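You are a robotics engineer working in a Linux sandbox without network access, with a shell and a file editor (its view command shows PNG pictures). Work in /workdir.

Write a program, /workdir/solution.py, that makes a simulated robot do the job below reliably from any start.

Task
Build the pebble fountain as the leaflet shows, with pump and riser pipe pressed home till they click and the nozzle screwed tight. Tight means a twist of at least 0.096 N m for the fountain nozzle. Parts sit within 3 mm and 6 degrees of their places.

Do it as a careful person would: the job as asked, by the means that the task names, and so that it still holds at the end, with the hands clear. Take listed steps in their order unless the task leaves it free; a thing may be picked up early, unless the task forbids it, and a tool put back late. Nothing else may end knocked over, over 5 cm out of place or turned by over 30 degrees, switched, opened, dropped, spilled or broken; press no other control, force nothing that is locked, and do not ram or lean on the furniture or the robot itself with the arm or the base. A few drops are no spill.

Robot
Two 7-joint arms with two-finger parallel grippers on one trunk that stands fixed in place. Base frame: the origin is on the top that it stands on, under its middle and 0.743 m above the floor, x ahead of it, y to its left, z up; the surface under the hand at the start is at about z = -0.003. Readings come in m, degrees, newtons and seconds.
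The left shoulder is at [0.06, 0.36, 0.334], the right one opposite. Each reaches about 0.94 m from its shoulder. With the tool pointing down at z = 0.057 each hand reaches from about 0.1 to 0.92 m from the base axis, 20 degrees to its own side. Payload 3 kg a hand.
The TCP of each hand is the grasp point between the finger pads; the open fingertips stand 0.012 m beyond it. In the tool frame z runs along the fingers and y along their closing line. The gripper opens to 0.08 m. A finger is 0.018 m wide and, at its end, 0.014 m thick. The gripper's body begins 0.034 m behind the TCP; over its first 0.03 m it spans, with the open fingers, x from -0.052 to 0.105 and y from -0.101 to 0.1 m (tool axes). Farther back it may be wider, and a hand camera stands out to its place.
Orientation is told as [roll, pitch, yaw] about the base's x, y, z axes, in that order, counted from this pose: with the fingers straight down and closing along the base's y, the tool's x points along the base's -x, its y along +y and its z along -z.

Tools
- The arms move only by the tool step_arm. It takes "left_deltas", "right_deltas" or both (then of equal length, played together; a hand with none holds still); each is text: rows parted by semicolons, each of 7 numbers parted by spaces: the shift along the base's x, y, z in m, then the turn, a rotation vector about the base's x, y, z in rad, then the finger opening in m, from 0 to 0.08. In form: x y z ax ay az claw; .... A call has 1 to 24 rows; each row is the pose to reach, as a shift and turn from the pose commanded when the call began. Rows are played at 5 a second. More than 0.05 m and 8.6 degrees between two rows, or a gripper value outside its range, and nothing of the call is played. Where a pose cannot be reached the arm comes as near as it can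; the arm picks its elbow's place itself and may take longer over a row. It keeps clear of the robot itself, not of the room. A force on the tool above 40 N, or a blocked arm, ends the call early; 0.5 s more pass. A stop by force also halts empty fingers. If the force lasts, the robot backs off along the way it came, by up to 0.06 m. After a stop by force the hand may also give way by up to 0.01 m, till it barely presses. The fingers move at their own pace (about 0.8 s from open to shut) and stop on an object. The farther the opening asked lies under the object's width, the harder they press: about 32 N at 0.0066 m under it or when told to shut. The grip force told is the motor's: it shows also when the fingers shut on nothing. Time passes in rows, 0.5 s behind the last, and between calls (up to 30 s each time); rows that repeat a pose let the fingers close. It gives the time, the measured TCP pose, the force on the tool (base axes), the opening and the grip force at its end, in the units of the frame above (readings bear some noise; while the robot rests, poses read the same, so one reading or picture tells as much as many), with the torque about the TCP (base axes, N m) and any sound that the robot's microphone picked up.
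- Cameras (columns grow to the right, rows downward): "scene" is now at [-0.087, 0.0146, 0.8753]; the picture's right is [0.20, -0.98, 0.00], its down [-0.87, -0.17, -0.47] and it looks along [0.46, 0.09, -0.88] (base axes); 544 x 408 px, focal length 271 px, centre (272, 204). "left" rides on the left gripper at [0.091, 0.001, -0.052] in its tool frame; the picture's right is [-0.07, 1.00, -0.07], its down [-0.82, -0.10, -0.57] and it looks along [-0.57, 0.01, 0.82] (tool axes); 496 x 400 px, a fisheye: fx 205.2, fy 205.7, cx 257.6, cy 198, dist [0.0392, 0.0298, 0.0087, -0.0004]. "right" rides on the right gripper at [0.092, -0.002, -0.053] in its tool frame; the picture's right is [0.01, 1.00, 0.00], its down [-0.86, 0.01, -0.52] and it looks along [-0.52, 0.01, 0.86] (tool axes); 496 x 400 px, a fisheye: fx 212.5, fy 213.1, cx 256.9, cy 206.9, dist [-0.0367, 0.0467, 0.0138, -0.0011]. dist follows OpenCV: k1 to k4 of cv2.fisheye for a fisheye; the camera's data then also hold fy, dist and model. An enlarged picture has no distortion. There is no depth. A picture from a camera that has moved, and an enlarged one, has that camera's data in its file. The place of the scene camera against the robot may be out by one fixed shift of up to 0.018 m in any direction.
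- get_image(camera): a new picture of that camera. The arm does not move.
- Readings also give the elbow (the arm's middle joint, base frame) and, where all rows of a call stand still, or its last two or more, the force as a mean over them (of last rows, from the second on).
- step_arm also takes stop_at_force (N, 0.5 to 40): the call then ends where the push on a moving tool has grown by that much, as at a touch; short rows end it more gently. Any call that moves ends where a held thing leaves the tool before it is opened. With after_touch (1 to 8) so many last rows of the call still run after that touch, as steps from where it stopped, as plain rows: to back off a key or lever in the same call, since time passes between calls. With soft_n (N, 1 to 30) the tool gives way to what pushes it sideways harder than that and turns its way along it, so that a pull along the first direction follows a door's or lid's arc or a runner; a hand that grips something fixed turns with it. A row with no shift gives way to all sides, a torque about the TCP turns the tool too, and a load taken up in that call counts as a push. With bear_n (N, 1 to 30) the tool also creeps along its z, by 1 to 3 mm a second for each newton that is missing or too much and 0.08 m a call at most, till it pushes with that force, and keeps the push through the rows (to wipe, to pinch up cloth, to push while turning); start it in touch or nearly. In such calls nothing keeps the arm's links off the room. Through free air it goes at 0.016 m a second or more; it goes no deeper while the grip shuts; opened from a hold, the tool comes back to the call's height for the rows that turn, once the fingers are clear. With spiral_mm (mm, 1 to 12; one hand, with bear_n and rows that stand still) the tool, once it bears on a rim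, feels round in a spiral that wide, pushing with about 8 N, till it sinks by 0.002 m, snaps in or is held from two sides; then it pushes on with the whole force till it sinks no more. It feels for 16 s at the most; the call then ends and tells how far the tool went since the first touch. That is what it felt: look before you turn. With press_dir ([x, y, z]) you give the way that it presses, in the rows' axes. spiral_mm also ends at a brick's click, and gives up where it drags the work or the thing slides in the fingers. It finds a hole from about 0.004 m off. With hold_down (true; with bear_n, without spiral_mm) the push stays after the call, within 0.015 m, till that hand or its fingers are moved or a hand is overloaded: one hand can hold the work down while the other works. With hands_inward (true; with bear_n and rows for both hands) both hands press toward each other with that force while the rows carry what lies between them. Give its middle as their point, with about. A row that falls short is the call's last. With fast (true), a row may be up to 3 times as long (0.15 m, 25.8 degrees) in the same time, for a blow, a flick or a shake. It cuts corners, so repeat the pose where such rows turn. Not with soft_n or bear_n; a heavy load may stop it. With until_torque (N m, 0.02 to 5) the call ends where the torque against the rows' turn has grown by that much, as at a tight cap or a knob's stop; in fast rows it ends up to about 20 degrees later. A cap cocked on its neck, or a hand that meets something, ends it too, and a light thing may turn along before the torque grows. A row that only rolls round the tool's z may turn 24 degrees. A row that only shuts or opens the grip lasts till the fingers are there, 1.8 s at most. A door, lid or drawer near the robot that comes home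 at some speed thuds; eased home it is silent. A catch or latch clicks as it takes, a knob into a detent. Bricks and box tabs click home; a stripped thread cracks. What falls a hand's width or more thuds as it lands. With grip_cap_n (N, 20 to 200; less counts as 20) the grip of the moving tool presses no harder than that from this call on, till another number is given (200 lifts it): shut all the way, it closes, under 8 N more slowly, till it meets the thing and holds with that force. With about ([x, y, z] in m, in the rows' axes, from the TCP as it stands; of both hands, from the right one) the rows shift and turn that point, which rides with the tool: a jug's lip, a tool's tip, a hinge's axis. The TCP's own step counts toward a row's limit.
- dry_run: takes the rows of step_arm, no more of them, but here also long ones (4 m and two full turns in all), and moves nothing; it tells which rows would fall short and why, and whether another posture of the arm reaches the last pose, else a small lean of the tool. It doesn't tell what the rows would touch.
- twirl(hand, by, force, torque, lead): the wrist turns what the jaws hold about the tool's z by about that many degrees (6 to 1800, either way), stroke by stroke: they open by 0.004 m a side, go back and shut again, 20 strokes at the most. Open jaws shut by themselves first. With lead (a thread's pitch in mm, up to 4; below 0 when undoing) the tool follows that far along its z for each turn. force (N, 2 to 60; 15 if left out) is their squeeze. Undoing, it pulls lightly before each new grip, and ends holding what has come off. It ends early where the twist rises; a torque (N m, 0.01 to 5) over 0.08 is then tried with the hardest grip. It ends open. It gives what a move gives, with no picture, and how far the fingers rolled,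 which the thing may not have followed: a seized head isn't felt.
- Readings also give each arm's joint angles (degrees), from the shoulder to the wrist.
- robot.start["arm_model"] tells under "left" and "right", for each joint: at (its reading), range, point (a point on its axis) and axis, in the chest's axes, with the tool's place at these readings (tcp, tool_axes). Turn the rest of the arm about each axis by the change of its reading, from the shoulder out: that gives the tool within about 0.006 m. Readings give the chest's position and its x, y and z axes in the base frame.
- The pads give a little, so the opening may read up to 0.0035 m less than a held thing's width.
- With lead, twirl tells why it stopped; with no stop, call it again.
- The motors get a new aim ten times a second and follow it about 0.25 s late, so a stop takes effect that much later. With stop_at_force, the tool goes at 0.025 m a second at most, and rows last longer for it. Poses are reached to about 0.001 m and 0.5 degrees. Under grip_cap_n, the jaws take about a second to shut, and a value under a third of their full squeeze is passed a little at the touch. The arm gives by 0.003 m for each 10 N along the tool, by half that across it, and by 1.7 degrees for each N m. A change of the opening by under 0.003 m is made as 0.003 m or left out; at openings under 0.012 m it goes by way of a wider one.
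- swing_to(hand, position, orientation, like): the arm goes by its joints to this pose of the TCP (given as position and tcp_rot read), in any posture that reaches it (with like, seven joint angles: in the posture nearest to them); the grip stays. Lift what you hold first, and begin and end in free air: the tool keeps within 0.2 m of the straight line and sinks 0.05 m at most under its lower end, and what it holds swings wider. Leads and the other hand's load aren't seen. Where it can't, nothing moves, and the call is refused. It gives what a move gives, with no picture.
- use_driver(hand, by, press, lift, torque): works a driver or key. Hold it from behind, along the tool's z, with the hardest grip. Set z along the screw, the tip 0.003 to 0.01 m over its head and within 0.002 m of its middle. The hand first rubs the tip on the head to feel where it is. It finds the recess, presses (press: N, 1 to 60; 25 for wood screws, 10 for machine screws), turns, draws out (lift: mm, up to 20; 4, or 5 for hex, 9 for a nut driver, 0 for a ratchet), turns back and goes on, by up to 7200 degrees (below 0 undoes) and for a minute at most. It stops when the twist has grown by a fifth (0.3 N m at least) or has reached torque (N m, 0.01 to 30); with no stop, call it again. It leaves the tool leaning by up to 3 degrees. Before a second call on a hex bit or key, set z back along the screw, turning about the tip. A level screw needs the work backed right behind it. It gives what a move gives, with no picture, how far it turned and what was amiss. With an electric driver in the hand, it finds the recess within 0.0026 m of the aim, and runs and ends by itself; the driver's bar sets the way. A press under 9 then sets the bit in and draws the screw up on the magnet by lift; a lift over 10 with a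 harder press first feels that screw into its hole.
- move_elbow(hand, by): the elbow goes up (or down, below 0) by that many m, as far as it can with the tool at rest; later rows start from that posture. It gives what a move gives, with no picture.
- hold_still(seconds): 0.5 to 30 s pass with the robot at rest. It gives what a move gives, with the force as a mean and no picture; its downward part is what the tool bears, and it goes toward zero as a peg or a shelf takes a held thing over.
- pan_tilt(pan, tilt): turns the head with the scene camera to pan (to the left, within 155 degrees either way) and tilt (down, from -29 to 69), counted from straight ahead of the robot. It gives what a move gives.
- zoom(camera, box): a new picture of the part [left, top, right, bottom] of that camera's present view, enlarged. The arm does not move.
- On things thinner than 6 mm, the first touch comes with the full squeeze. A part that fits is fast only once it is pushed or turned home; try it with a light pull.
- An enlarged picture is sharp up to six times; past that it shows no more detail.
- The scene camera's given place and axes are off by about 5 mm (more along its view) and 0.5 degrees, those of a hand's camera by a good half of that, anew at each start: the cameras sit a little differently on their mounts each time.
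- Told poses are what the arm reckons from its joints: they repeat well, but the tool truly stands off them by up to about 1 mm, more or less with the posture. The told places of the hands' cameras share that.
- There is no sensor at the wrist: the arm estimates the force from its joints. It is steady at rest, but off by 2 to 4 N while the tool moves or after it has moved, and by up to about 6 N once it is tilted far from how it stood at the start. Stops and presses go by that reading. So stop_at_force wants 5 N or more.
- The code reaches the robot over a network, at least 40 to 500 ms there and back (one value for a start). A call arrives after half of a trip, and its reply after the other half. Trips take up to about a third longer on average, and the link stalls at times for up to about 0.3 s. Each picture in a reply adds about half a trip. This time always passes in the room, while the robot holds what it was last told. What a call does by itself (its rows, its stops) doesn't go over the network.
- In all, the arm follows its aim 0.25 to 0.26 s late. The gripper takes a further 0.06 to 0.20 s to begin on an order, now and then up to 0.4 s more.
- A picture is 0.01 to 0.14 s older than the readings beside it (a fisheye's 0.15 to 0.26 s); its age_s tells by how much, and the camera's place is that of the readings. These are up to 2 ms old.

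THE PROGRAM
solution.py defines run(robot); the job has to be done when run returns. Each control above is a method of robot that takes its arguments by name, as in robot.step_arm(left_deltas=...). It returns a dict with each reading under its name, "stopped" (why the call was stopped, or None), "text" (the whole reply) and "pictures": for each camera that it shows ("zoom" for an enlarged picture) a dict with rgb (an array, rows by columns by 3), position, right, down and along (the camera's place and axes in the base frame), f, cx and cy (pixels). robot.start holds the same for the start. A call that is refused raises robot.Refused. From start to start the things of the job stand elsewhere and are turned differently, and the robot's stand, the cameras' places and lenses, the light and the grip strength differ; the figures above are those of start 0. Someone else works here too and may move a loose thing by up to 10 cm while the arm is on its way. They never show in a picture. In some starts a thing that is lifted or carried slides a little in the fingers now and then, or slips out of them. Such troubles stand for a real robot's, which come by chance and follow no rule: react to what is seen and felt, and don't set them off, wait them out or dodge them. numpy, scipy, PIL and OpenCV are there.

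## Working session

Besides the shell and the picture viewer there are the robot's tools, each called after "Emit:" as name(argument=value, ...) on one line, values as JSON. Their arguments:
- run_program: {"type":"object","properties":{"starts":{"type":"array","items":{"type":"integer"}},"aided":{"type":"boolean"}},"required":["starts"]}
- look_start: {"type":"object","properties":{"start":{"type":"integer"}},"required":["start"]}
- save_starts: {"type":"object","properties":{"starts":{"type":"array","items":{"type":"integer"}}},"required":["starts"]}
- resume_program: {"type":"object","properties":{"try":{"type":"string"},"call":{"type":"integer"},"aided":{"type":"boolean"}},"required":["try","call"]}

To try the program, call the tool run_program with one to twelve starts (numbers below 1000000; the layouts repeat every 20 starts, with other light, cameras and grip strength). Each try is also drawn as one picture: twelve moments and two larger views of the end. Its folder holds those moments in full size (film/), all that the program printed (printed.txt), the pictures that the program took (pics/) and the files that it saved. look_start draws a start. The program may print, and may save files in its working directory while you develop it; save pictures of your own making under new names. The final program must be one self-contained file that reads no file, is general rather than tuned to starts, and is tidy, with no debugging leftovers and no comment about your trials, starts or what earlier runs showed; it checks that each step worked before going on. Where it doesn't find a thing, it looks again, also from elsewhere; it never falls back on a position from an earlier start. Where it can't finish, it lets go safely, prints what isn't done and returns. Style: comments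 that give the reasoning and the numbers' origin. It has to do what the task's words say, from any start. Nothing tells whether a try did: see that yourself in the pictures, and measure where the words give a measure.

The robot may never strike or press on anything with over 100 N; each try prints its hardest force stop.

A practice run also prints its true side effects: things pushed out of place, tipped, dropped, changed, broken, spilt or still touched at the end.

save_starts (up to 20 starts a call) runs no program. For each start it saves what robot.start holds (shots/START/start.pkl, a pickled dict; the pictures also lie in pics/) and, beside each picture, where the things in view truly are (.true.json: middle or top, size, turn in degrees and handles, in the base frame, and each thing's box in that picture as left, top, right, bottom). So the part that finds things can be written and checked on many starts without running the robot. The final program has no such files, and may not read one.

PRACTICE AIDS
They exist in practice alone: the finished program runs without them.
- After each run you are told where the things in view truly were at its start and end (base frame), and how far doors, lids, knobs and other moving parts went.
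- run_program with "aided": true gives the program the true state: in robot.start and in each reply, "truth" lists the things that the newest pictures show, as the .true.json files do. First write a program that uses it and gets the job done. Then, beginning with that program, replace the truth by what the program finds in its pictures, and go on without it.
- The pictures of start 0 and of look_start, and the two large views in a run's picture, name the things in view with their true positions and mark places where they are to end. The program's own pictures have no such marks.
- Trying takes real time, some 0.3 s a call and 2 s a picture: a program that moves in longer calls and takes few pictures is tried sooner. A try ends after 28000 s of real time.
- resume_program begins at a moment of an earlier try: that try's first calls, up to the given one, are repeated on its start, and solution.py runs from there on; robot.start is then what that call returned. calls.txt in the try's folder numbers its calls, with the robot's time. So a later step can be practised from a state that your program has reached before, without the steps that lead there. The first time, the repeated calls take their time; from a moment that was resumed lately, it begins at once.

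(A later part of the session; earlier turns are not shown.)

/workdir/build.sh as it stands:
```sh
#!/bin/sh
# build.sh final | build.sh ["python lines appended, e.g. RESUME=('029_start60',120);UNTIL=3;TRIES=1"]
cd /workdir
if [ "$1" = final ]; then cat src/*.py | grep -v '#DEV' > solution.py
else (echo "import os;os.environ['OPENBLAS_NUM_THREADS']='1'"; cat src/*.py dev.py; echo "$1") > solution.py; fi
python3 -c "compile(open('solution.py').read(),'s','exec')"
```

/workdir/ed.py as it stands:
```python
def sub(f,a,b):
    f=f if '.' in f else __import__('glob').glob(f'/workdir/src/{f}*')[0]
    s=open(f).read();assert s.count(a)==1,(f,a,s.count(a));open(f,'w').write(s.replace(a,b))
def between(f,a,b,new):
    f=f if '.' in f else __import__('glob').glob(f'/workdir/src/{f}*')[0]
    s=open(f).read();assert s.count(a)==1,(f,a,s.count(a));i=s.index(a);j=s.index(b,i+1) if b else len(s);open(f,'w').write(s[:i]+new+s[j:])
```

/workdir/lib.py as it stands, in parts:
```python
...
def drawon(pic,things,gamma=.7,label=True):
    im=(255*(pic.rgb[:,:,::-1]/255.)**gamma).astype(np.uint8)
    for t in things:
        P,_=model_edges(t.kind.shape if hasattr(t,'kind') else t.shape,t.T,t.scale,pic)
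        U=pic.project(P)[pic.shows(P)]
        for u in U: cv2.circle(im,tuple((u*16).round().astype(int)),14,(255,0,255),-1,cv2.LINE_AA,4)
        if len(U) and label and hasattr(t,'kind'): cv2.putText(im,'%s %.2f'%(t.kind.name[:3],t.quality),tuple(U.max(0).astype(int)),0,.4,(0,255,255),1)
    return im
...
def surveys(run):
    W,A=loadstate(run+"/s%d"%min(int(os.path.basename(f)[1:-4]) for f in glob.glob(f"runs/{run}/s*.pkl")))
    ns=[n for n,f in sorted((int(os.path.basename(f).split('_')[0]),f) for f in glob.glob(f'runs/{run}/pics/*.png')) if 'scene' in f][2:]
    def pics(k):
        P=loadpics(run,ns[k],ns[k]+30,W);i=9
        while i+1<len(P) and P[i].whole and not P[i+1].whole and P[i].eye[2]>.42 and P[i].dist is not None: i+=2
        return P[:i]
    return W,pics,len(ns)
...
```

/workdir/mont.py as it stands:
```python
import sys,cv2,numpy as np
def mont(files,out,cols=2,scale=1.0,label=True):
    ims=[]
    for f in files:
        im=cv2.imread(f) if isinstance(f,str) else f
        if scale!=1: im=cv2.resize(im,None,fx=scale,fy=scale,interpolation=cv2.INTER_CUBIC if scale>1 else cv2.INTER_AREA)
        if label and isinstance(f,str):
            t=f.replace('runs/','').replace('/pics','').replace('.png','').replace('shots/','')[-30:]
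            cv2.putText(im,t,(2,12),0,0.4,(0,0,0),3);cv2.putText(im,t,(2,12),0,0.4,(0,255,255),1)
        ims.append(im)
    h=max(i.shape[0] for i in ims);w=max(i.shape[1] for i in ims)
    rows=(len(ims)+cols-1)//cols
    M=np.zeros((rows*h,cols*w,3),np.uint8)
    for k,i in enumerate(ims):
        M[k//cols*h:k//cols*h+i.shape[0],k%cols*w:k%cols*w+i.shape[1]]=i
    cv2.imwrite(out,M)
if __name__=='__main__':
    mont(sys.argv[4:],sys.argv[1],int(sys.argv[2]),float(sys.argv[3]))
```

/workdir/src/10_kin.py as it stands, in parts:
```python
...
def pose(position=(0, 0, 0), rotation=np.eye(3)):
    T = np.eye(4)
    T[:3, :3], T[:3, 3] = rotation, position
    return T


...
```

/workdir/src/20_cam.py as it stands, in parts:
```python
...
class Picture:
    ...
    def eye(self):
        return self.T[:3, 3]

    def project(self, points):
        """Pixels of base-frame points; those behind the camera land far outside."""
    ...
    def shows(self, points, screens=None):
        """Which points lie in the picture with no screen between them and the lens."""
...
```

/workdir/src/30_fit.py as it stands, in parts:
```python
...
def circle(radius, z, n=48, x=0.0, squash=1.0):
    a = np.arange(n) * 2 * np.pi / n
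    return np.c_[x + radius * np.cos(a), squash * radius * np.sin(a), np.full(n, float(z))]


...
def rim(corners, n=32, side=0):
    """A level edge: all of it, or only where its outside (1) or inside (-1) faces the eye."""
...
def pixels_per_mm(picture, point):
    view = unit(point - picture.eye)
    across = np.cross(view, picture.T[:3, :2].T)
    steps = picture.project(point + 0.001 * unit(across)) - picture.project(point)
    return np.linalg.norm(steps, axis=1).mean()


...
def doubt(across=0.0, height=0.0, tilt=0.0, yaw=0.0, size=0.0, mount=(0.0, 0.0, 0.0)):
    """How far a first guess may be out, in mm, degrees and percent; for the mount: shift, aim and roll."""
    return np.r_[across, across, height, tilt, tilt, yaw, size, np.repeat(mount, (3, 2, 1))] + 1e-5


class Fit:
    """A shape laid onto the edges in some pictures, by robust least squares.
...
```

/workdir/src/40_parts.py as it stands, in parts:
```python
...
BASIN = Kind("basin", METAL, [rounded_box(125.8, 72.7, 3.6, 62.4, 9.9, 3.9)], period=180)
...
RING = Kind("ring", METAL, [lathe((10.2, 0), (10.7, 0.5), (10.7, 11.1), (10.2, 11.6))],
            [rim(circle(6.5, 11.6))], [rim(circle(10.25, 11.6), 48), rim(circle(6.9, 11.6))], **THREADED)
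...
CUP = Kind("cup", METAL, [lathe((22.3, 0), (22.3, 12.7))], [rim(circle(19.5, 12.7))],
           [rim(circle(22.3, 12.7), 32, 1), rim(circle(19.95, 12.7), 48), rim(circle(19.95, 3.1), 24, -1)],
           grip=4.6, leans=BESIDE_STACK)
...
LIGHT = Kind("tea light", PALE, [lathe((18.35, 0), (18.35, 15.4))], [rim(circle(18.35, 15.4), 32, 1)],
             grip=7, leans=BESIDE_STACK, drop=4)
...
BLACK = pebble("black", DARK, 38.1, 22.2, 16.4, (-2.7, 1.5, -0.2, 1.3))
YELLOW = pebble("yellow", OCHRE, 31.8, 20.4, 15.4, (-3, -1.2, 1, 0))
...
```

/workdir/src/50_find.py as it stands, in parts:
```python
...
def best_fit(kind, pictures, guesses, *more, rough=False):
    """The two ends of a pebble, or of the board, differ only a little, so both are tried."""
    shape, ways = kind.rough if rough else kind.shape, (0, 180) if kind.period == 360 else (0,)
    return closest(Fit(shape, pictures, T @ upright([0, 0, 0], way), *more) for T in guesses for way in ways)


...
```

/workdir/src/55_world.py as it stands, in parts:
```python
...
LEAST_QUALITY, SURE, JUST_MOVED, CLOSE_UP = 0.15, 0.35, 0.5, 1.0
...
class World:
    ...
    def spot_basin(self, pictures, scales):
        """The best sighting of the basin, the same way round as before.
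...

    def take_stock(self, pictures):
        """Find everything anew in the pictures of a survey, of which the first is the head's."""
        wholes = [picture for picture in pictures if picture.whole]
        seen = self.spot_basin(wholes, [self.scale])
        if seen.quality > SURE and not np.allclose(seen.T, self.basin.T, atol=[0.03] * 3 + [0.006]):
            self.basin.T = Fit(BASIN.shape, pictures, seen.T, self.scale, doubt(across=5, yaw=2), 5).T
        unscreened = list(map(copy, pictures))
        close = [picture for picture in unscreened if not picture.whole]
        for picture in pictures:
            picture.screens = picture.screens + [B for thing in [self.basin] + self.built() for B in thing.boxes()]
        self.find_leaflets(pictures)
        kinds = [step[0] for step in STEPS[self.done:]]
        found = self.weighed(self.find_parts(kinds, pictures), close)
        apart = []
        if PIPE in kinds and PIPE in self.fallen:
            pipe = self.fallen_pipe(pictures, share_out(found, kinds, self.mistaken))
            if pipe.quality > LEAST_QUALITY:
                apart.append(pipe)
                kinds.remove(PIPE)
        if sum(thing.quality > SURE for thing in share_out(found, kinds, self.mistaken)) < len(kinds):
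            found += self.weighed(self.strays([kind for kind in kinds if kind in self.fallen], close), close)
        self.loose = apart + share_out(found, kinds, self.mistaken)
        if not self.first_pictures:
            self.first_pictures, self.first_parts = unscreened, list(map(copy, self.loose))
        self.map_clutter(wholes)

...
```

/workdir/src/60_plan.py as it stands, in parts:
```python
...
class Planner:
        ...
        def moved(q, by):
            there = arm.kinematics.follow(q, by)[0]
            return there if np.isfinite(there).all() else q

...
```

```bash
cd /workdir && cat > tmp/q.py <<'E'
exec(open('lib.py').read())
for run in ('055_start171','055_start144'):
  W,pics,n=surveys(run)
  for k in range(n)[:7]:
    P=pics(k);seen=W.spot_basin([p for p in P if p.whole],[W.scale])
    fs=[Fit(BASIN.shape,P,T,W.scale,doubt(across=5,yaw=2),5) for T in (W.basin.T,seen.T)]+[Fit(BASIN.shape,P,W.basin.T,W.scale,doubt(across=1,yaw=.3),2)]
    print(run,k,'%.2f'%seen.quality,1000*(seen.place-W.basin.place)[:2],[('%.2f/%.2f'%(f.support,f.closeness),(1000*(f.T-W.basin.T)[:2,3]).round(1).tolist()) for f in fs])
E
timeout 550 ./py tmp/q.py; grep -n "def match_near" -A22 src/50_find.py; grep -n "def best_fit" -A10 src/*.py
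```

```text
055_start171 0 0.58 [1.92 0.31] [('0.76/0.57', [-0.0, -0.1]), ('0.76/0.57', [-0.0, -0.1]), ('0.77/0.57', [-0.0, -0.1])]
055_start171 1 0.58 [1.94 0.05] [('0.73/0.53', [-0.0, -0.1]), ('0.73/0.53', [-0.0, -0.1]), ('0.74/0.53', [-0.0, -0.1])]
055_start171 2 0.43 [-4.87 -1.53] [('0.71/0.48', [-0.1, -0.2]), ('0.56/0.32', [-3.6, -1.0]), ('0.71/0.48', [-0.1, -0.2])]
055_start171 3 0.53 [-6.26  0.95] [('0.68/0.46', [-0.1, 0.2]), ('0.62/0.43', [-6.7, 0.5]), ('0.68/0.46', [-0.1, 0.2])]
055_start171 4 0.44 [-1.2  12.21] [('0.74/0.51', [-0.2, -0.2]), ('0.61/0.41', [0.1, 7.2]), ('0.74/0.51', [-0.2, -0.2])]
055_start171 5 0.56 [-2.19  0.84] [('0.74/0.49', [-0.1, 0.1]), ('0.75/0.49', [-0.1, 0.1]), ('0.74/0.49', [-0.1, 0.1])]
055_start171 6 0.55 [0.05 0.44] [('0.67/0.46', [-0.1, -0.2]), ('0.67/0.46', [-0.1, -0.2]), ('0.67/0.46', [-0.1, -0.2])]
055_start144 0 0.74 [-2.21 -0.11] [('0.84/0.63', [-0.0, 0.0]), ('0.84/0.63', [-0.0, 0.0]), ('0.84/0.63', [-0.0, 0.0])]
055_start144 1 0.66 [2.92 0.25] [('0.81/0.56', [-0.2, 0.2]), ('0.81/0.56', [-0.2, 0.2]), ('0.81/0.56', [-0.2, 0.2])]
055_start144 2 0.55 [-1.67 -2.85] [('0.86/0.61', [-0.1, -0.1]), ('0.86/0.61', [-0.1, -0.1]), ('0.86/0.61', [-0.1, -0.1])]
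055_start144 3 0.63 [-1.98 -0.26] [('0.82/0.55', [-0.1, -0.2]), ('0.82/0.55', [-0.1, -0.2]), ('0.82/0.55', [-0.1, -0.2])]
055_start144 4 0.60 [-1.82 -2.52] [('0.81/0.53', [-0.2, -0.3]), ('0.80/0.53', [-0.2, -0.3]), ('0.81/0.54', [-0.2, -0.3])]
055_start144 5 0.53 [-2.34 -3.63] [('0.80/0.53', [-0.1, -0.2]), ('0.80/0.53', [-0.1, -0.2]), ('0.80/0.53', [-0.1, -0.2])]
118:def match_near(shape, thing, picture, far, turned=0):
119-    """The best pose for a shape within `far` mm and `turned` degrees of where a thing is thought to be."""
120-    steps = np.linspace(-far, far, 21) / 1000
121-    places = thing.place + np.stack(np.meshgrid(steps, steps, [0]), -1).reshape(-1, 3)
122-    step, yaws = far / 10, yaw_of(thing.T) + np.arange(-turned, turned + 1, 2)
123-    size = pixels_per_mm(picture, model_edges(shape, thing.T, thing.scale, picture)[0].mean(0))
124-    image = edge_image(picture, np.zeros(picture.rgb.shape[:2]), 0.4 * step * size)
125-    return best_match(shape, thing.scale, places, yaws, step, picture, image)[1]
126-
127-
128-class Search:
129-    """Looks for parts that stand at height z in one picture; `bare` marks the empty ground in it."""
130-
131-    def __init__(self, picture, bare, z, within=None):
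132-        self.picture, self.bare, self.z = picture, bare, z
133-        coarse = map_cells(5 * COARSE, z)
134-        if within is None:
135-            within = coarse[picture.holds(picture.project(coarse), 0)]
136-        low, high = within.min(0) - 0.05, within.max(0) + 0.05
137-        self.cells = np.stack(np.meshgrid(*(np.arange(low[k], high[k], FINE) for k in (0, 1)), [z],
138-                                          indexing="ij"), -1)[:, :, 0]
139-        # Ground that shows through a part's hole (13 mm) does not count as ground.
140-        ground = cv2.medianBlur(np.uint8(picture.marked(self.cells, bare)), 3)
src/50_find.py:211:def best_fit(kind, pictures, guesses, *more, rough=False):
src/50_find.py-212-    """The two ends of a pebble, or of the board, differ only a little, so both are tried."""
src/50_find.py-213-    shape, ways = kind.rough if rough else kind.shape, (0, 180) if kind.period == 360 else (0,)
src/50_find.py-214-    return closest(Fit(shape, pictures, T @ upright([0, 0, 0], way), *more) for T in guesses for way in ways)
src/50_find.py-215-
src/50_find.py-216-
src/50_find.py-217-def orange(picture, size, blur):
src/50_find.py-218-    """Copper is more orange than anything it can lie on, in light or shade; `size` is in px a mm, `blur` in mm."""
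src/50_find.py-219-    image = np.float32(np.log(picture.smooth(0.7) + DARK_LEVEL) @ [1.5, -1, -0.5])
src/50_find.py-220-    without_highlights = cv2.morphologyEx(image, cv2.MORPH_CLOSE, disc(2.5 * size))
src/50_find.py-221-    return cv2.GaussianBlur(without_highlights, (0, 0), blur * size)
```

```bash
cd /workdir && cat > tmp/e.py <<'E'
exec(open('ed.py').read())
sub('55','''        seen = self.spot_basin(wholes, [self.scale])
        if seen.quality > SURE and not np.allclose(seen.T, self.basin.T, atol=[0.03] * 3 + [0.006]):
            self.basin.T = Fit(BASIN.shape, pictures, seen.T, self.scale, doubt(across=5, yaw=2), 5).T
''','''        self.follow_basin(self.spot_basin(wholes, [self.scale]), pictures)
''')
sub('55','''    def take_stock(self, pictures):
''','''    def follow_basin(self, seen, pictures):
        """Take up a new place of the basin if it has been moved. A sighting may be out by the width of its rim."""
        if seen.quality > SURE and not np.allclose(seen.T, self.basin.T, atol=[0.03] * 3 + [0.006]):
            guesses = [self.basin.T, seen.T] + [seen.T @ pose(by) for by in circle(0.007, 0, 4)]
            T = best_fit(BASIN, pictures, guesses, self.scale, doubt(across=5, yaw=2), 5).T
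            if not np.allclose(T, self.basin.T, atol=[0.01] * 3 + [0.002]):
                self.basin.T = T

    def take_stock(self, pictures):
''')
E
./py tmp/e.py; ./build.sh "DROPS=list(range(5,19));PDROP=.5;PFAR=.9;TRIES=5"
```

```text
(no output)
```

Emit:
run_program(starts=[142,146,147,149,154,155])

```text
start 142: the program ran to its end; ended at 1705 s after 933 calls; force stops 0; side effects: none; picture: runs/056_start142/film.png
truly, at the start (base frame, m): fountain basin middle [0.367, -0.01, 0.024], turned -91.0 degrees; filter cartridge middle [0.111, 0.184, 0.01], turned 76.0 degrees; filter cartridge middle [0.184, -0.439, 0.01], turned 149.0 degrees; fountain deck middle [0.235, 0.338, 0.003], turned -102.0 degrees; candle cup middle [0.525, -0.012, -0.001], turned -158.0 degrees; tea light middle [0.488, -0.104, 0.001], turned -155.0 degrees; candle cup middle [0.176, -0.298, -0.001], turned -75.0 degrees; tea light middle [0.552, -0.314, 0.001], turned -140.0 degrees; grey pebble middle [0.413, -0.482, 0.002], turned 54.0 degrees; spacer ring middle [0.462, 0.237, 0.009], turned 5.0 degrees; red pebble middle [0.3, -0.227, 0.002], turned 93.0 degrees; spacer ring middle [0.547, 0.209, -0.001], turned 115.0 degrees; white pebble middle [0.437, -0.295, 0.001], turned -123.0 degrees; spacer ring middle [0.481, 0.105, -0.001], turned 130.0 degrees; black pebble middle [0.187, -0.025, 0.001], turned -109.0 degrees; spacer ring middle [0.569, 0.086, -0.001], turned 100.0 degrees
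truly, at the end (base frame, m): fountain basin middle [0.367, -0.01, 0.024], turned -91.0 degrees; fountain deck middle [0.367, -0.01, 0.056], turned -91.0 degrees; candle cup middle [0.525, -0.012, -0.001], turned -158.0 degrees; tea light middle [0.488, -0.104, 0.001], turned -155.0 degrees; candle cup middle [0.176, -0.298, -0.001], turned -75.0 degrees; tea light middle [0.552, -0.314, 0.001], turned -140.0 degrees; grey pebble middle [0.367, -0.012, 0.075], turned -92.0 degrees; red pebble middle [0.368, -0.012, 0.104], turned -67.0 degrees; white pebble middle [0.366, -0.01, 0.133], turned -104.0 degrees; black pebble middle [0.366, -0.01, 0.162], turned -76.0 degrees; spacer ring middle [0.425, 0.003, 0.059], turned 101.0 degrees; yellow pebble middle [0.199, -0.242, 0.001], turned 14.0 degrees; fountain nozzle middle [0.174, 0.083, 0.005], turned 156.0 degrees; centre column middle [0.507, 0.53, 0.067], turned 93.0 degrees
dev drop grey pebble at [ 0.41 -0.48  0.05]
dev drop ring at [0.41 0.04 0.26]
the ring is not where it seemed to be
dev drop black pebble at [ 0.34 -0.01  0.27]
dev drop ring at [0.4  0.01 0.27]
the ring is not where it seemed to be
the fingers did not close on the ring
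no ring can be reached
the ring is not where it seemed to be
Not done: ring, yellow pebble, nozzle, cup, cup, tea light, tea light
steps 12 calls 933 real 1380 cpu 313 MB 583

start 146: the program ran to its end; ended at 1928 s after 1074 calls; force stops 1, the hardest at 40 N; side effects: none; picture: runs/056_start146/film.png
truly, at the start (base frame, m): fountain basin middle [0.374, 0.134, 0.021], turned -96.0 degrees; filter cartridge middle [0.243, 0.005, 0.007], turned -112.0 degrees; filter cartridge middle [0.244, 0.065, 0.007], turned -40.0 degrees; fountain deck middle [0.264, 0.456, 0.001], turned 17.0 degrees; candle cup middle [0.467, -0.162, -0.003], turned -90.0 degrees; tea light middle [0.493, -0.294, -0.001], turned 89.0 degrees; candle cup middle [0.227, -0.218, -0.003], turned -104.0 degrees; tea light middle [0.456, -0.232, -0.001], turned 121.0 degrees; grey pebble middle [0.317, -0.084, 0.0], turned -36.0 degrees; spacer ring middle [0.646, 0.506, -0.003], turned -24.0 degrees; red pebble middle [0.325, -0.207, 0.0], turned -109.0 degrees; spacer ring middle [0.679, 0.359, -0.003], turned -18.0 degrees; white pebble middle [0.12, 0.04, -0.001], turned -132.0 degrees; spacer ring middle [0.447, 0.339, 0.006], turned -121.0 degrees; black pebble middle [0.32, -0.344, -0.001], turned 148.0 degrees; spacer ring middle [0.513, 0.193, -0.003], turned 154.0 degrees
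truly, at the end (base frame, m): fountain basin middle [0.373, 0.134, 0.021], turned -96.0 degrees; fountain deck middle [0.373, 0.133, 0.051], turned -96.0 degrees; candle cup middle [0.382, 0.218, 0.051], turned 98.0 degrees; tea light middle [0.364, 0.047, 0.057], turned 97.0 degrees; candle cup middle [0.364, 0.048, 0.051], turned 161.0 degrees; tea light middle [0.381, 0.219, 0.057], turned -34.0 degrees; grey pebble middle [0.374, 0.132, 0.069], turned -96.0 degrees; red pebble middle [0.374, 0.132, 0.097], turned -71.0 degrees; spacer ring middle [0.374, 0.133, 0.165], turned -69.0 degrees; white pebble middle [0.373, 0.134, 0.124], turned -114.0 degrees; black pebble middle [0.373, 0.135, 0.151], turned -80.0 degrees; yellow pebble middle [0.374, 0.134, 0.178], turned -106.0 degrees; fountain nozzle middle [0.373, 0.134, 0.198], turned 153.0 degrees
dev drop red pebble at [ 0.35 -0.02  0.25]
dev drop ring at [0.39 0.14 0.26]
dev drop ring at [0.55 0.26 0.32]
dev drop nozzle at [0.42 0.17 0.25]
the nozzle is not where it seemed to be
the nozzle is not where it seemed to be
dev drop tea light at [0.41 0.01 0.27]
The fountain is built.
steps 19 calls 1074 real 1555 cpu 218 MB 504

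start 147: the program ran to its end; ended at 2714 s after 1370 calls; force stops 0; side effects: none; picture: runs/056_start147/film.png
truly, at the start (base frame, m): fountain basin middle [0.375, 0.102, 0.027], turned -88.0 degrees; filter cartridge middle [0.526, 0.213, 0.012], turned 159.0 degrees; filter cartridge middle [0.506, 0.118, 0.012], turned 140.0 degrees; fountain deck middle [0.347, 0.456, 0.005], turned -88.0 degrees; candle cup middle [0.405, -0.194, 0.002], turned -96.0 degrees; tea light middle [0.257, 0.036, 0.003], turned -87.0 degrees; candle cup middle [0.39, -0.315, 0.002], turned 94.0 degrees; tea light middle [0.299, -0.344, 0.003], turned 63.0 degrees; grey pebble middle [0.099, -0.174, 0.004], turned 128.0 degrees; spacer ring middle [0.579, 0.112, 0.001], turned -95.0 degrees; red pebble middle [0.26, -0.136, 0.004], turned -143.0 degrees; spacer ring middle [0.521, 0.028, 0.001], turned -33.0 degrees; white pebble middle [0.22, -0.254, 0.004], turned 45.0 degrees; spacer ring middle [0.499, 0.534, 0.001], turned -146.0 degrees; black pebble middle [0.107, -0.072, 0.004], turned 51.0 degrees; spacer ring middle [0.471, 0.493, 0.011], turned -158.0 degrees
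truly, at the end (base frame, m): fountain basin middle [0.403, 0.039, 0.027], turned -88.0 degrees; fountain deck middle [0.403, 0.039, 0.059], turned -88.0 degrees; candle cup middle [0.4, 0.13, 0.059], turned 55.0 degrees; tea light middle [0.359, 0.01, 0.061], turned -117.0 degrees; candle cup middle [0.373, -0.111, 0.017], turned -53.0 degrees; tea light middle [0.299, -0.344, 0.003], turned 63.0 degrees; grey pebble middle [0.404, 0.038, 0.078], turned -89.0 degrees; red pebble middle [0.404, 0.038, 0.108], turned -63.0 degrees; spacer ring middle [0.403, 0.039, 0.18], turned -30.0 degrees; white pebble middle [0.402, 0.039, 0.137], turned -108.0 degrees; black pebble middle [0.402, 0.041, 0.166], turned -73.0 degrees; yellow pebble middle [0.403, 0.04, 0.194], turned -99.0 degrees; fountain nozzle middle [0.403, 0.039, 0.216], turned -107.0 degrees
the views of the basin do not agree
dev drop grey pebble at [ 0.33 -0.01  0.27]
the grey pebble is not where it seemed to be
no grey pebble is to be seen
dev drop white pebble at [ 0.28 -0.16  0.27]
dev drop ring at [0.46 0.03 0.27]
no ring can be reached
no ring can be reached
dev drop cup at [ 0.4  -0.16  0.29]
the cup is not where it seemed to be
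no cup can be reached
the cup is not where it seemed to be
dev drop tea light at [0.36 0.01 0.3 ]
no cup is to be seen
Not done: cup, tea light, tea light
steps 16 calls 1370 real 2020 cpu 364 MB 599

start 149: the program ran to its end; ended at 1176 s after 683 calls; force stops 1, the hardest at 40 N; side effects: none; picture: runs/056_start149/film.png
truly, at the start (base frame, m): fountain basin middle [0.406, 0.021, 0.022], turned -105.0 degrees; filter cartridge middle [0.106, 0.16, 0.008], turned 121.0 degrees; filter cartridge middle [0.36, -0.15, 0.008], turned 174.0 degrees; fountain deck middle [0.325, 0.361, 0.001], turned 100.0 degrees; candle cup middle [0.422, -0.19, -0.002], turned 154.0 degrees; candle cup middle [0.503, -0.343, -0.002], turned -28.0 degrees; tea light middle [0.449, -0.273, -0.001], turned 76.0 degrees; grey pebble middle [0.384, -0.381, 0.0], turned 89.0 degrees; spacer ring middle [0.649, 0.108, -0.003], turned -14.0 degrees; red pebble middle [0.099, -0.122, 0.0], turned 120.0 degrees; spacer ring middle [0.722, 0.26, -0.003], turned 169.0 degrees; white pebble middle [0.514, -0.171, 0.0], turned -119.0 degrees; spacer ring middle [0.538, 0.114, -0.003], turned -40.0 degrees; black pebble middle [0.241, -0.306, 0.0], turned 84.0 degrees; spacer ring middle [0.365, 0.203, -0.003], turned 64.0 degrees; yellow pebble middle [0.219, -0.181, -0.001], turned 124.0 degrees
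truly, at the end (base frame, m): fountain basin middle [0.406, 0.021, 0.022], turned -105.0 degrees; fountain deck middle [0.406, 0.021, 0.053], turned 75.0 degrees; candle cup middle [0.422, -0.19, -0.002], turned 154.0 degrees; tea light middle [0.249, -0.446, -0.001], turned -108.0 degrees; candle cup middle [0.503, -0.343, -0.002], turned -28.0 degrees; tea light middle [0.449, -0.273, -0.001], turned 76.0 degrees; grey pebble middle [0.406, 0.02, 0.072], turned -105.0 degrees; spacer ring middle [0.649, 0.108, -0.003], turned -14.0 degrees; red pebble middle [0.406, 0.019, 0.101], turned -81.0 degrees; spacer ring middle [0.5, 0.092, 0.059], turned 167.0 degrees; white pebble middle [0.405, 0.021, 0.129], turned -125.0 degrees; spacer ring middle [0.406, 0.021, 0.115], turned -70.0 degrees; black pebble middle [0.241, -0.306, 0.0], turned 84.0 degrees; spacer ring middle [0.406, 0.021, 0.086], turned 20.0 degrees; yellow pebble middle [0.219, -0.181, -0.001], turned 124.0 degrees; riser pipe middle [0.406, 0.021, 0.117], turned 56.0 degrees
dev drop ring at [0.5  0.09 0.26]
the ring is no longer where it was
the ring is no longer where it was
the ring is no longer where it was
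the ring is no longer where it was
Not done: ring, black pebble, ring, yellow pebble, nozzle, cup, cup, tea light, tea light
steps 10 calls 683 real 884 cpu 140 MB 496

start 154: the program ran to its end; ended at 1819 s after 937 calls; force stops 0; side effects: none; picture: runs/056_start154/film.png
truly, at the start (base frame, m): fountain basin middle [0.361, 0.104, 0.027], turned -98.0 degrees; filter cartridge middle [0.135, 0.172, 0.013], turned 101.0 degrees; filter cartridge middle [0.259, 0.184, 0.013], turned 175.0 degrees; fountain deck middle [0.347, 0.399, 0.006], turned -98.0 degrees; candle cup middle [0.279, -0.283, 0.003], turned 56.0 degrees; tea light middle [0.34, -0.084, 0.004], turned 17.0 degrees; candle cup middle [0.184, -0.224, 0.003], turned 178.0 degrees; tea light middle [0.354, -0.307, 0.004], turned 77.0 degrees; grey pebble middle [0.036, -0.169, 0.005], turned 56.0 degrees; spacer ring middle [0.644, 0.377, 0.002], turned 57.0 degrees; red pebble middle [0.366, -0.4, 0.005], turned -43.0 degrees; white pebble middle [0.545, 0.139, 0.004], turned -101.0 degrees; spacer ring middle [0.51, 0.385, 0.012], turned 60.0 degrees; black pebble middle [0.414, -0.197, 0.004], turned -113.0 degrees; spacer ring middle [0.636, 0.175, 0.002], turned 109.0 degrees; yellow pebble middle [0.2, 0.059, 0.004], turned -13.0 degrees
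truly, at the end (base frame, m): fountain basin middle [0.416, 0.086, 0.027], turned -99.0 degrees; fountain deck middle [0.416, 0.086, 0.057], turned -99.0 degrees; candle cup middle [0.279, -0.283, 0.003], turned 56.0 degrees; tea light middle [0.34, -0.084, 0.004], turned 17.0 degrees; candle cup middle [0.184, -0.224, 0.003], turned 178.0 degrees; tea light middle [0.354, -0.307, 0.004], turned 77.0 degrees; grey pebble middle [0.417, 0.085, 0.076], turned -99.0 degrees; red pebble middle [0.416, 0.085, 0.104], turned -74.0 degrees; white pebble middle [0.416, 0.086, 0.132], turned -123.0 degrees; black pebble middle [0.447, -0.029, 0.074], turned 158.0 degrees; yellow pebble middle [0.2, 0.059, 0.004], turned -13.0 degrees; riser pipe middle [0.416, 0.086, 0.12], turned -67.0 degrees; fountain nozzle middle [0.566, 0.531, 0.008], turned -79.0 degrees
the views of the basin do not agree
no white pebble can be reached
dev drop ring at [0.45 0.1  0.26]
dev drop ring at [0.38 0.12 0.26]
no ring can be reached
dev drop black pebble at [0.42 0.02 0.27]
the ring is no longer where it was
no black pebble is to be seen
the ring is no longer where it was
no black pebble can be reached
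Not done: black pebble, ring, yellow pebble, nozzle, cup, cup, tea light, tea light
steps 11 calls 937 real 1371 cpu 302 MB 555

start 155: the program ran to its end; ended at 1909 s after 1240 calls; force stops 1, the hardest at 40 N; side effects: none; picture: runs/056_start155/film.png
truly, at the start (base frame, m): fountain basin middle [0.423, -0.178, 0.025], turned 178.0 degrees; filter cartridge middle [0.204, -0.137, 0.011], turned 161.0 degrees; filter cartridge middle [0.113, -0.123, 0.011], turned 24.0 degrees; fountain deck middle [0.22, 0.12, 0.004], turned 24.0 degrees; candle cup middle [0.211, -0.532, 0.001], turned -168.0 degrees; tea light middle [0.509, -0.574, 0.002], turned 157.0 degrees; candle cup middle [0.507, -0.352, 0.001], turned -151.0 degrees; tea light middle [0.496, -0.449, 0.002], turned -156.0 degrees; grey pebble middle [0.496, -0.684, 0.003], turned -74.0 degrees; spacer ring middle [0.581, -0.012, 0.0], turned -157.0 degrees; red pebble middle [0.393, -0.337, 0.003], turned -67.0 degrees; spacer ring middle [0.194, -0.214, 0.0], turned 128.0 degrees; white pebble middle [0.157, -0.628, 0.003], turned 173.0 degrees; spacer ring middle [0.628, -0.172, 0.0], turned -155.0 degrees; black pebble middle [0.336, -0.474, 0.003], turned -104.0 degrees; spacer ring middle [0.438, 0.0, 0.01], turned 69.0 degrees
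truly, at the end (base frame, m): fountain basin middle [0.423, -0.178, 0.025], turned 178.0 degrees; fountain deck middle [0.423, -0.179, 0.056], turned -2.0 degrees; candle cup middle [0.211, -0.532, 0.001], turned -168.0 degrees; tea light middle [0.509, -0.574, 0.002], turned 157.0 degrees; candle cup middle [0.507, -0.352, 0.001], turned -151.0 degrees; tea light middle [0.3, 0.01, 0.002], turned -130.0 degrees; grey pebble middle [0.424, -0.178, 0.074], turned -3.0 degrees; red pebble middle [0.424, -0.178, 0.103], turned 22.0 degrees; white pebble middle [0.423, -0.179, 0.131], turned -23.0 degrees; spacer ring middle [0.423, -0.178, 0.173], turned -3.0 degrees; black pebble middle [0.422, -0.179, 0.159], turned 12.0 degrees; yellow pebble middle [0.382, -0.236, 0.063], turned 146.0 degrees; fountain pump middle [0.423, -0.178, 0.023], turned 178.0 degrees; riser pipe middle [0.423, -0.178, 0.119], turned -67.0 degrees; fountain nozzle middle [0.669, -0.066, 0.006], turned -172.0 degrees
the grey pebble slipped out of the fingers
dev drop grey pebble at [ 0.44 -0.28  0.26]
no grey pebble can be reached
no grey pebble can be reached
dev drop ring at [ 0.48 -0.18  0.26]
the ring is not where it seemed to be
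the fingers did not close on the ring
dev drop yellow pebble at [ 0.39 -0.22  0.26]
no yellow pebble can be reached
no yellow pebble is to be seen
no yellow pebble can be reached
the yellow pebble is not where it seemed to be
Not done: yellow pebble, nozzle, cup, cup, tea light, tea light
steps 13 calls 1240 real 1682 cpu 423 MB 593
```

```bash
cd /workdir && cat > cases.py <<'E'
CASES=[('056_start142',RING,[.425,.003,.059]),('056_start147',CUP,[.373,-.111,.017]),('056_start147',LIGHT,[.359,.01,.061]),('056_start149',RING,[.5,.092,.059]),('056_start154',BLACK,[.447,-.029,.074]),('056_start155',YELLOW,[.382,-.236,.063]),('055_start171',YELLOW,[-.028,-.118,.012])]
E
cat > tmp/q.py <<'E'
exec(open('lib.py').read());exec(open('cases.py').read())
ims=[]
for run,k,at in CASES:
    W,pics,n=surveys(run);P=pics(n-1)+pics(n-2)[9:]*(run!='056_start147');at=np.array(at)
    Q=sorted([p for p in P if p.shows(at[None],p.robot)[0]],key=lambda p:-pixels_per_mm(p,at));print(run,len(Q),[round(pixels_per_mm(p,at),1) for p in Q[:5]])
    Q=[p for p in Q if p.eye[2]<.7][:2]+[p for p in Q if p.eye[2]>.7][:1]
    for p in (Q*3)[:3]:
        u=p.project(at);r=int(pixels_per_mm(p,at)*170)
        ims.append(cv2.resize(cv2.getRectSubPix(drawon(p,[]),(r,r),tuple(u)),(180,180),interpolation=cv2.INTER_CUBIC))
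mont([ims[3*i+j] for j in range(3) for i in range(7)],'tmp/a.png',7,1)
E
timeout 500 ./py tmp/q.py
```

```text
056_start142 10 [np.float64(1.1), np.float64(1.1), np.float64(1.1), np.float64(1.1), np.float64(1.1)]
056_start147 8 [np.float64(1.1), np.float64(1.0), np.float64(0.7), np.float64(0.4), np.float64(0.4)]
056_start147 11 [np.float64(1.1), np.float64(1.1), np.float64(1.1), np.float64(1.1), np.float64(0.8)]
056_start149 10 [np.float64(1.1), np.float64(1.1), np.float64(1.0), np.float64(0.5), np.float64(0.5)]
056_start154 11 [np.float64(1.2), np.float64(1.2), np.float64(1.2), np.float64(1.1), np.float64(1.1)]
056_start155 13 [np.float64(1.2), np.float64(1.1), np.float64(1.1), np.float64(1.0), np.float64(0.8)]
055_start171 4 [np.float64(0.9), np.float64(0.3), np.float64(0.3), np.float64(0.3)]
```

View /workdir/tmp/a.png

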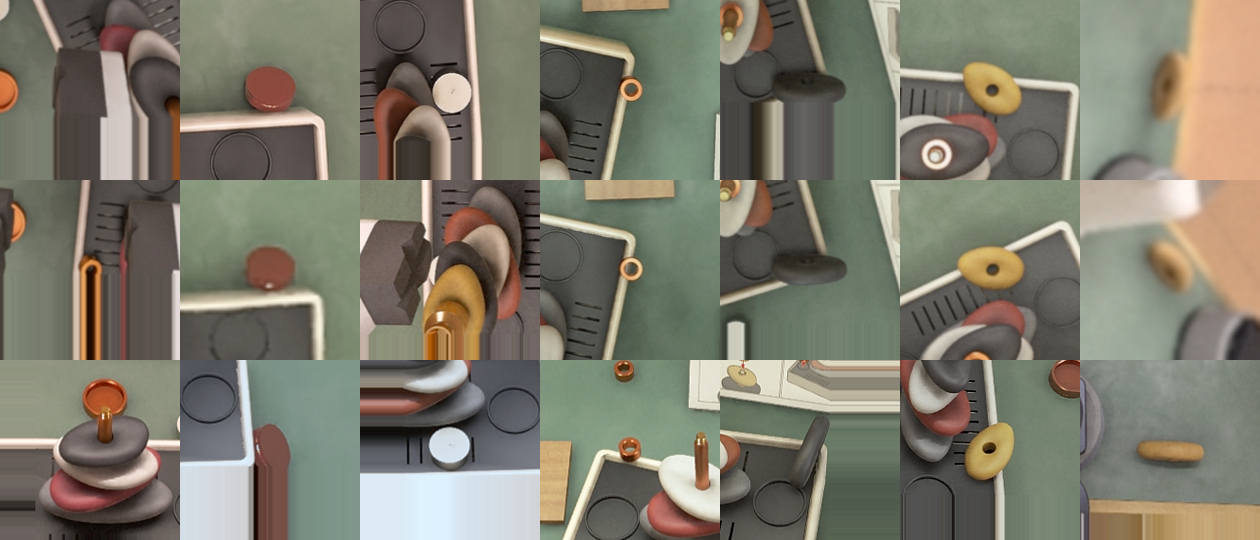

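```bash
cd /workdir && cat src/30_fit.py && cat src/20_cam.py
```

```text
# ---------------------------------------------------------------- edge models

def circle(radius, z, n=48, x=0.0, squash=1.0):
    a = np.arange(n) * 2 * np.pi / n
    return np.c_[x + radius * np.cos(a), squash * radius * np.sin(a), np.full(n, float(z))]


def rectangle(hx, hy, z, x=0.0):
    return np.array([[x + hx, hy, z], [x - hx, hy, z], [x - hx, -hy, z], [x + hx, -hy, z]], float)


def lathe(*profile):
    return np.concatenate([circle(r, z) for r, z in profile])


def slab(hx, hy, low, high, x=0.0, y=0.0):
    return np.r_[rectangle(hx, hy, low, x), rectangle(hx, hy, high, x)] + [0, y, 0]


def rounded_box(hx, hy, low, high, corner, fillet):
    arc = [(corner - fillet * (1 - np.cos(a)), fillet * (1 - np.sin(a))) for a in np.radians([0, 30, 60, 90])]
    post = np.concatenate([circle(r, z, 12) for r, drop in arc for z in (low + drop, high - drop)])
    return (rectangle(hx - corner, hy - corner, 0)[:, None] + post).reshape(-1, 3)


def along_loop(corners, n, view=np.zeros(3)):
    """n points on a closed polygon, evenly spaced as seen along `view`, with its directions there."""
    sides = np.roll(corners, -1, 0) - corners
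    lengths = np.linalg.norm(sides - np.outer(sides @ view, view), axis=1)
    ends = np.cumsum(lengths)
    at = (np.arange(n) + 0.5) * ends[-1] / n
    i = np.searchsorted(ends, at)
    return corners[i] + sides[i] * (1 - (ends[i] - at) / lengths[i])[:, None], unit(sides[i])


def outline(cloud, n=64):
    """The silhouette of a convex cloud, as a function of the eye's place."""
    middle = cloud.mean(0)

    def edges(eye):
        view = unit(middle - eye)
        c = (cloud - eye) @ np.c_[np.linalg.svd(view[None])[2][1:].T, view]
        hull = cv2.convexHull(np.float32(1000 * c[:, :2] / c[:, 2:]), returnPoints=False)
        return along_loop(cloud[hull[:, 0]], n, view)
    return edges


def rim(corners, n=32, side=0):
    """A level edge: all of it, or only where its outside (1) or inside (-1) faces the eye."""
    points, directions = along_loop(corners, n)

    def edges(eye):
        keep = side * np.sum(np.cross(directions, UP) * (eye - points), 1) >= 0
        return points[keep], directions[keep]
    return edges


def only(edges, test):
    """The edges at those points x, y, z that pass the test."""
    def some(eye):
        points, directions = edges(eye)
        return points[test(*points.T)], directions[test(*points.T)]
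    return some


def line(a, b):
    """A straight edge, less its corners."""
    points = np.linspace(a, b, int(np.linalg.norm(b - a)))[1:-1]
    return lambda eye: (points, np.tile(unit(b - a), (len(points), 1)))


def fingertips(opening):
    """The edges of the dark pads and their white backs, in the tool's frame, as the hand's camera sees them."""
    edges = np.array([[[8.75, 9.2, 8.8], [8.75, 9.3, -5.3]], [[8.75, 13.8, 9.3], [8.75, 14.15, -5.4]],
                      [[8.75, 8, -5.5], [-8.75, 8.3, -5.2]], [[-8.75, 8.3, -5.2], [-8.75, 0, -5.2]],
                      [[-8.75, 0, -5.2], [-8.75, 0, 1.4]], [[6.7, 0, 11.4], [6.7, 13, 11.4]]]) + [0, 500 * opening, 0]
    return [line(*edge * [1, side, 1]) for edge in edges for side in (1, -1)]


def model_edges(shape, T, scale, picture):
    """Points and directions, in the base frame, of a shape (a list of edges in mm) at pose T."""
    size = scale / 1000
    found = [edges(apply(inverse(T), picture.eye) / size) for edges in shape]
    points, directions = (np.concatenate(x) for x in zip(*found))
    return apply(T, points * size), directions @ T[:3, :3].T


def edge_pixels(picture, points, directions):
    pixels = picture.project(points)
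    tangents = unit(picture.project(points + 1e-4 * directions) - pixels)
    return pixels, tangents[..., ::-1] * [1, -1]


def pixels_per_mm(picture, point):
    view = unit(point - picture.eye)
    across = np.cross(view, picture.T[:3, :2].T)
    steps = picture.project(point + 0.001 * unit(across)) - picture.project(point)
    return np.linalg.norm(steps, axis=1).mean()


def seek_edges(picture, image, pixels, normals, reach):
    """Along each normal, the offset (px) and contrast of the best edge within about `reach` px."""
    steps = np.arange(-int(2 * reach) - 2, int(2 * reach) + 3.0)
    line = pixels[:, None] + steps[:, None] * normals[:, None]
    tangents = (normals[:, ::-1] * [1, -1])[:, None]
    profile = sum(picture.sample(line + k * tangents, image) for k in (-2, 0, 2)) / 3
    slope = np.linalg.norm((profile[:, 2:] - profile[:, :-2]) @ OPPONENT.T, axis=2)
    before, here, after = slope[:, :-2], slope[:, 1:-1], slope[:, 2:]
    steps = steps[2:-2]
    worth = here * (here >= before) * (here >= after) / (profile[:, 2:-2].mean(2) + DARK_LEVEL)
    pick = np.arange(len(pixels)), np.argmax(np.sqrt(worth) * np.exp(-0.5 * (steps / reach) ** 2), 1)
    bend = np.maximum(2 * here[pick] - before[pick] - after[pick], 1e-6)
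    return steps[pick[1]] + np.clip((after[pick] - before[pick]) / (2 * bend), -1, 1), worth[pick]


def nudged(T, by):
    """T shifted by by[:3] (mm) and turned about its own origin by by[3:6] (degrees)."""
    return pose(T[:3, 3] + by[:3] / 1000, from_rotvec(np.radians(by[3:6])) @ T[:3, :3])


def doubt(across=0.0, height=0.0, tilt=0.0, yaw=0.0, size=0.0, mount=(0.0, 0.0, 0.0)):
    """How far a first guess may be out, in mm, degrees and percent; for the mount: shift, aim and roll."""
    return np.r_[across, across, height, tilt, tilt, yaw, size, np.repeat(mount, (3, 2, 1))] + 1e-5


class Fit:
    """A shape laid onto the edges in some pictures, by robust least squares.

    `reach` (mm) is how far from the first guess edges are sought; it narrows round by round.
    `support` is the share of the shape's visible edges that the pictures then bear out.
    """

    def __init__(self, shape, pictures, T, scale, sigma, reach=3.0):
        self.shape, self.pictures = shape, pictures
        images = [picture.smooth() for picture in pictures]
        mounts = [picture.mount for picture in pictures]
        x = np.zeros(len(sigma))
        reaches = np.r_[reach, np.geomspace(reach, 0.3, 2 + int(2.5 * np.log(reach / 0.3))), 0.3]
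        for k, reach in enumerate(np.r_[reaches, 0.3]):
            self.T, self.scale = nudged(T, x), scale * (1 + x[6] / 100)
            for picture, mount in zip(pictures, mounts):
                picture.remount(nudged(mount, x[7:]))
            parts = [self.equations(*pair, reach) for pair in zip(pictures, images)]
            J, miss, contrast = (np.concatenate(column) for column in zip(*parts))
            if k == len(reaches):
                break
            step = np.zeros(len(x))
            for spread in (4.0, 2.0, 1.0, 1.0):
                weight = (contrast / (contrast + 0.05)) ** 2 / (spread + (miss - J @ step) ** 2)
                normal = J.T @ (weight[:, None] * J) + np.diag(sigma ** -2.0)
                step = np.linalg.solve(normal, J.T @ (weight * miss) - x / sigma**2)
            x += step
        self.moved = x
        self.seen = len(miss) / sum(len(model_edges(shape, self.T, 1, picture)[0]) for picture in pictures)
        self.support = np.sum((contrast > 0.03) & (abs(miss) < 2.5)) / max(len(miss), 20)
        self.closeness = np.sum((contrast > 0.03) / (1 + miss**2)) / max(len(miss), 20)

    def equations(self, picture, image, reach):
        """For each edge point: how the unknowns move it, how far off it lies, and its contrast."""
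        points, directions = model_edges(self.shape, self.T, self.scale, picture)
        pixels, normals = edge_pixels(picture, points, directions)
        seen = picture.shows(points)
        if not seen.any():
            return np.zeros((0, 13)), np.zeros(0), np.zeros(0)
        points, pixels, normals = points[seen], pixels[seen], normals[seen]
        reach = max(1.5, reach * pixels_per_mm(picture, points.mean(0)))
        miss, contrast = seek_edges(picture, image, pixels, normals, reach)
        moved = picture.project(points[:, None] + 1e-4 * np.eye(3)) - pixels[:, None]
        slope = 10 * np.sum(moved * normals[:, None], 2)  # px for each mm of shift
        arm, ray = (1000 * (points - T[:3, 3]) for T in (self.T, picture.carrier))
        axes = picture.carrier[:3, :3]
        J = np.c_[slope, np.radians(np.cross(arm, slope)), np.sum(arm * slope, 1) / 100,
                  -slope @ axes, -np.radians(np.cross(ray, slope)) @ axes]
        return J / (0.3 * reach), miss / (0.3 * reach), contrast


# ---------------------------------------------------------------- pictures

DARK_LEVEL = 12.0  # grey levels added before the logarithm, to keep down the grain in the dark
# Hue counts double against lightness: an edge in hue is never a shadow's.
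OPPONENT = np.array([[1 / 3, 1 / 3, 1 / 3], [1.5, -1.5, 0], [0.5, 0.5, -1]], np.float32)


class Picture:
    """A picture with its camera.

    `mount` corrects the camera's told pose, in the frame of the `carrier` (a hand, or the camera itself).
    The boxes in `screens`, at first those of the `robot`, hide what is behind them.
    """

    def __init__(self, data, carrier=None, mount=np.eye(4), robot=(), whole=True):
        self.rgb = np.ascontiguousarray(data["rgb"], np.uint8)
        self.size = np.array(self.rgb.shape[1::-1])
        told = pose(data["position"], np.array([data["right"], data["down"], data["along"]]).T)
        self.carrier = told if carrier is None else carrier
        self.bracket = inverse(self.carrier) @ told
        self.remount(mount)
        self.focal = np.array([data["f"], data.get("fy", data["f"])])
        self.centre = np.array([data["cx"], data["cy"]]) - 0.5  # told from the picture's corner
        self.dist = data.get("dist")
        self.robot, self.screens, self.whole = robot, list(robot), whole
        self.tints = self.bare = None

    def remount(self, mount):
        self.mount, self.T = mount, self.carrier @ mount @ self.bracket

    @property
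    def eye(self):
        return self.T[:3, 3]

    def project(self, points):
        """Pixels of base-frame points; those behind the camera land far outside."""
        c = (np.asarray(points, float) - self.eye) @ self.T[:3, :3]
        if self.dist is None:
            return self.centre + self.focal * c[..., :2] / np.maximum(c[..., 2:], 1e-4)
        r = np.hypot(c[..., 0], c[..., 1]) + 1e-12
        a = np.minimum(np.arctan2(r, c[..., 2]), 1.6)
        a = a * np.polyval(np.r_[self.dist[::-1], 1], a * a)
        return self.centre + self.focal * c[..., :2] * (a / r)[..., None]

    def holds(self, pixels, margin=4):
        inside = np.all((pixels >= margin) & (pixels <= self.size - 1 - margin), -1)
        if self.dist is not None:  # a fisheye's picture ends at a circle nearly as wide as its frame
            inside &= np.linalg.norm(pixels - self.centre, axis=-1) < 0.47 * self.size[0]
        return inside

    def shows(self, points, screens=None):
        """Which points lie in the picture with no screen between them and the lens."""
        seen = self.holds(self.project(points))
        if len(points) and self.screens:
            boxes, middle = np.array(screens or self.screens), points.mean(0)
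            aside = np.cross(boxes[:, :3, 3] - self.eye, unit(middle - self.eye))
            room = np.linalg.norm(aside, axis=1) - np.linalg.norm(boxes[:, :3, :3], axis=(1, 2))
            housing = 0.02 / np.linalg.norm(points - self.eye, axis=1)
            for into in np.linalg.inv(boxes[room < np.linalg.norm(points - middle, axis=1).max()]):
                rays = into[:3, :3] @ (points - self.eye).T + 1e-12
                closest, half = -apply(into, self.eye)[:, None] / rays, 1 / abs(rays)
                enter, leave = (closest - half).max(0), (closest + half).min(0)
                seen &= (enter < housing) | (enter > np.minimum(leave, 1))
        return seen

    def frame(self, points):
        """The box for an enlarged picture of some points."""
        pixels = self.project(points)
        low = np.clip(pixels.min(0), 0, self.size - 40)
        return np.r_[low, np.clip(pixels.max(0), low + 40, self.size)].astype(int).tolist()

    def sample(self, pixels, image):
        if not pixels.size:
            return np.zeros(pixels.shape[:2] + image.shape[2:])
        return cv2.remap(image, np.clip(pixels, -9, 9999).astype(np.float32), None, cv2.INTER_LINEAR,
                         borderMode=cv2.BORDER_REPLICATE)

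    def marked(self, points, mask):
        """Which points fall on the true pixels of a mask."""
        pixels = self.project(points)
        u = np.clip(np.rint(pixels), 0, self.size - 1).astype(int)
        return mask[u[..., 1], u[..., 0]] & self.holds(pixels, 0)

    def silhouette(self, clouds, grow=0):
        """The mask of some convex clouds, grown by so many pixels."""
        mask = np.zeros(self.rgb.shape[:2], np.uint8)
        for cloud in clouds:
            if self.dist is not None and len(cloud) < 10:  # a fisheye bends long straight edges
                cloud = np.linspace(cloud[:, None], cloud[None], 7).reshape(-1, 3)
            pixels = self.project(cloud)
            if self.holds(pixels, 0).any():
                cv2.fillConvexPoly(mask, cv2.convexHull(np.rint(pixels.clip(-9999, 9999)).astype(np.int32)), 1)
        return cv2.dilate(mask, disc(grow)) > 0

    def smooth(self, blur=1.0):
        return cv2.GaussianBlur(self.rgb.astype(np.float32), (0, 0), blur)


def disc(radius):
    steps = np.arange(-int(radius + 0.5), int(radius + 0.5) + 1)
    return np.uint8(np.hypot(*np.meshgrid(steps, steps)) <= radius + 0.5)
```

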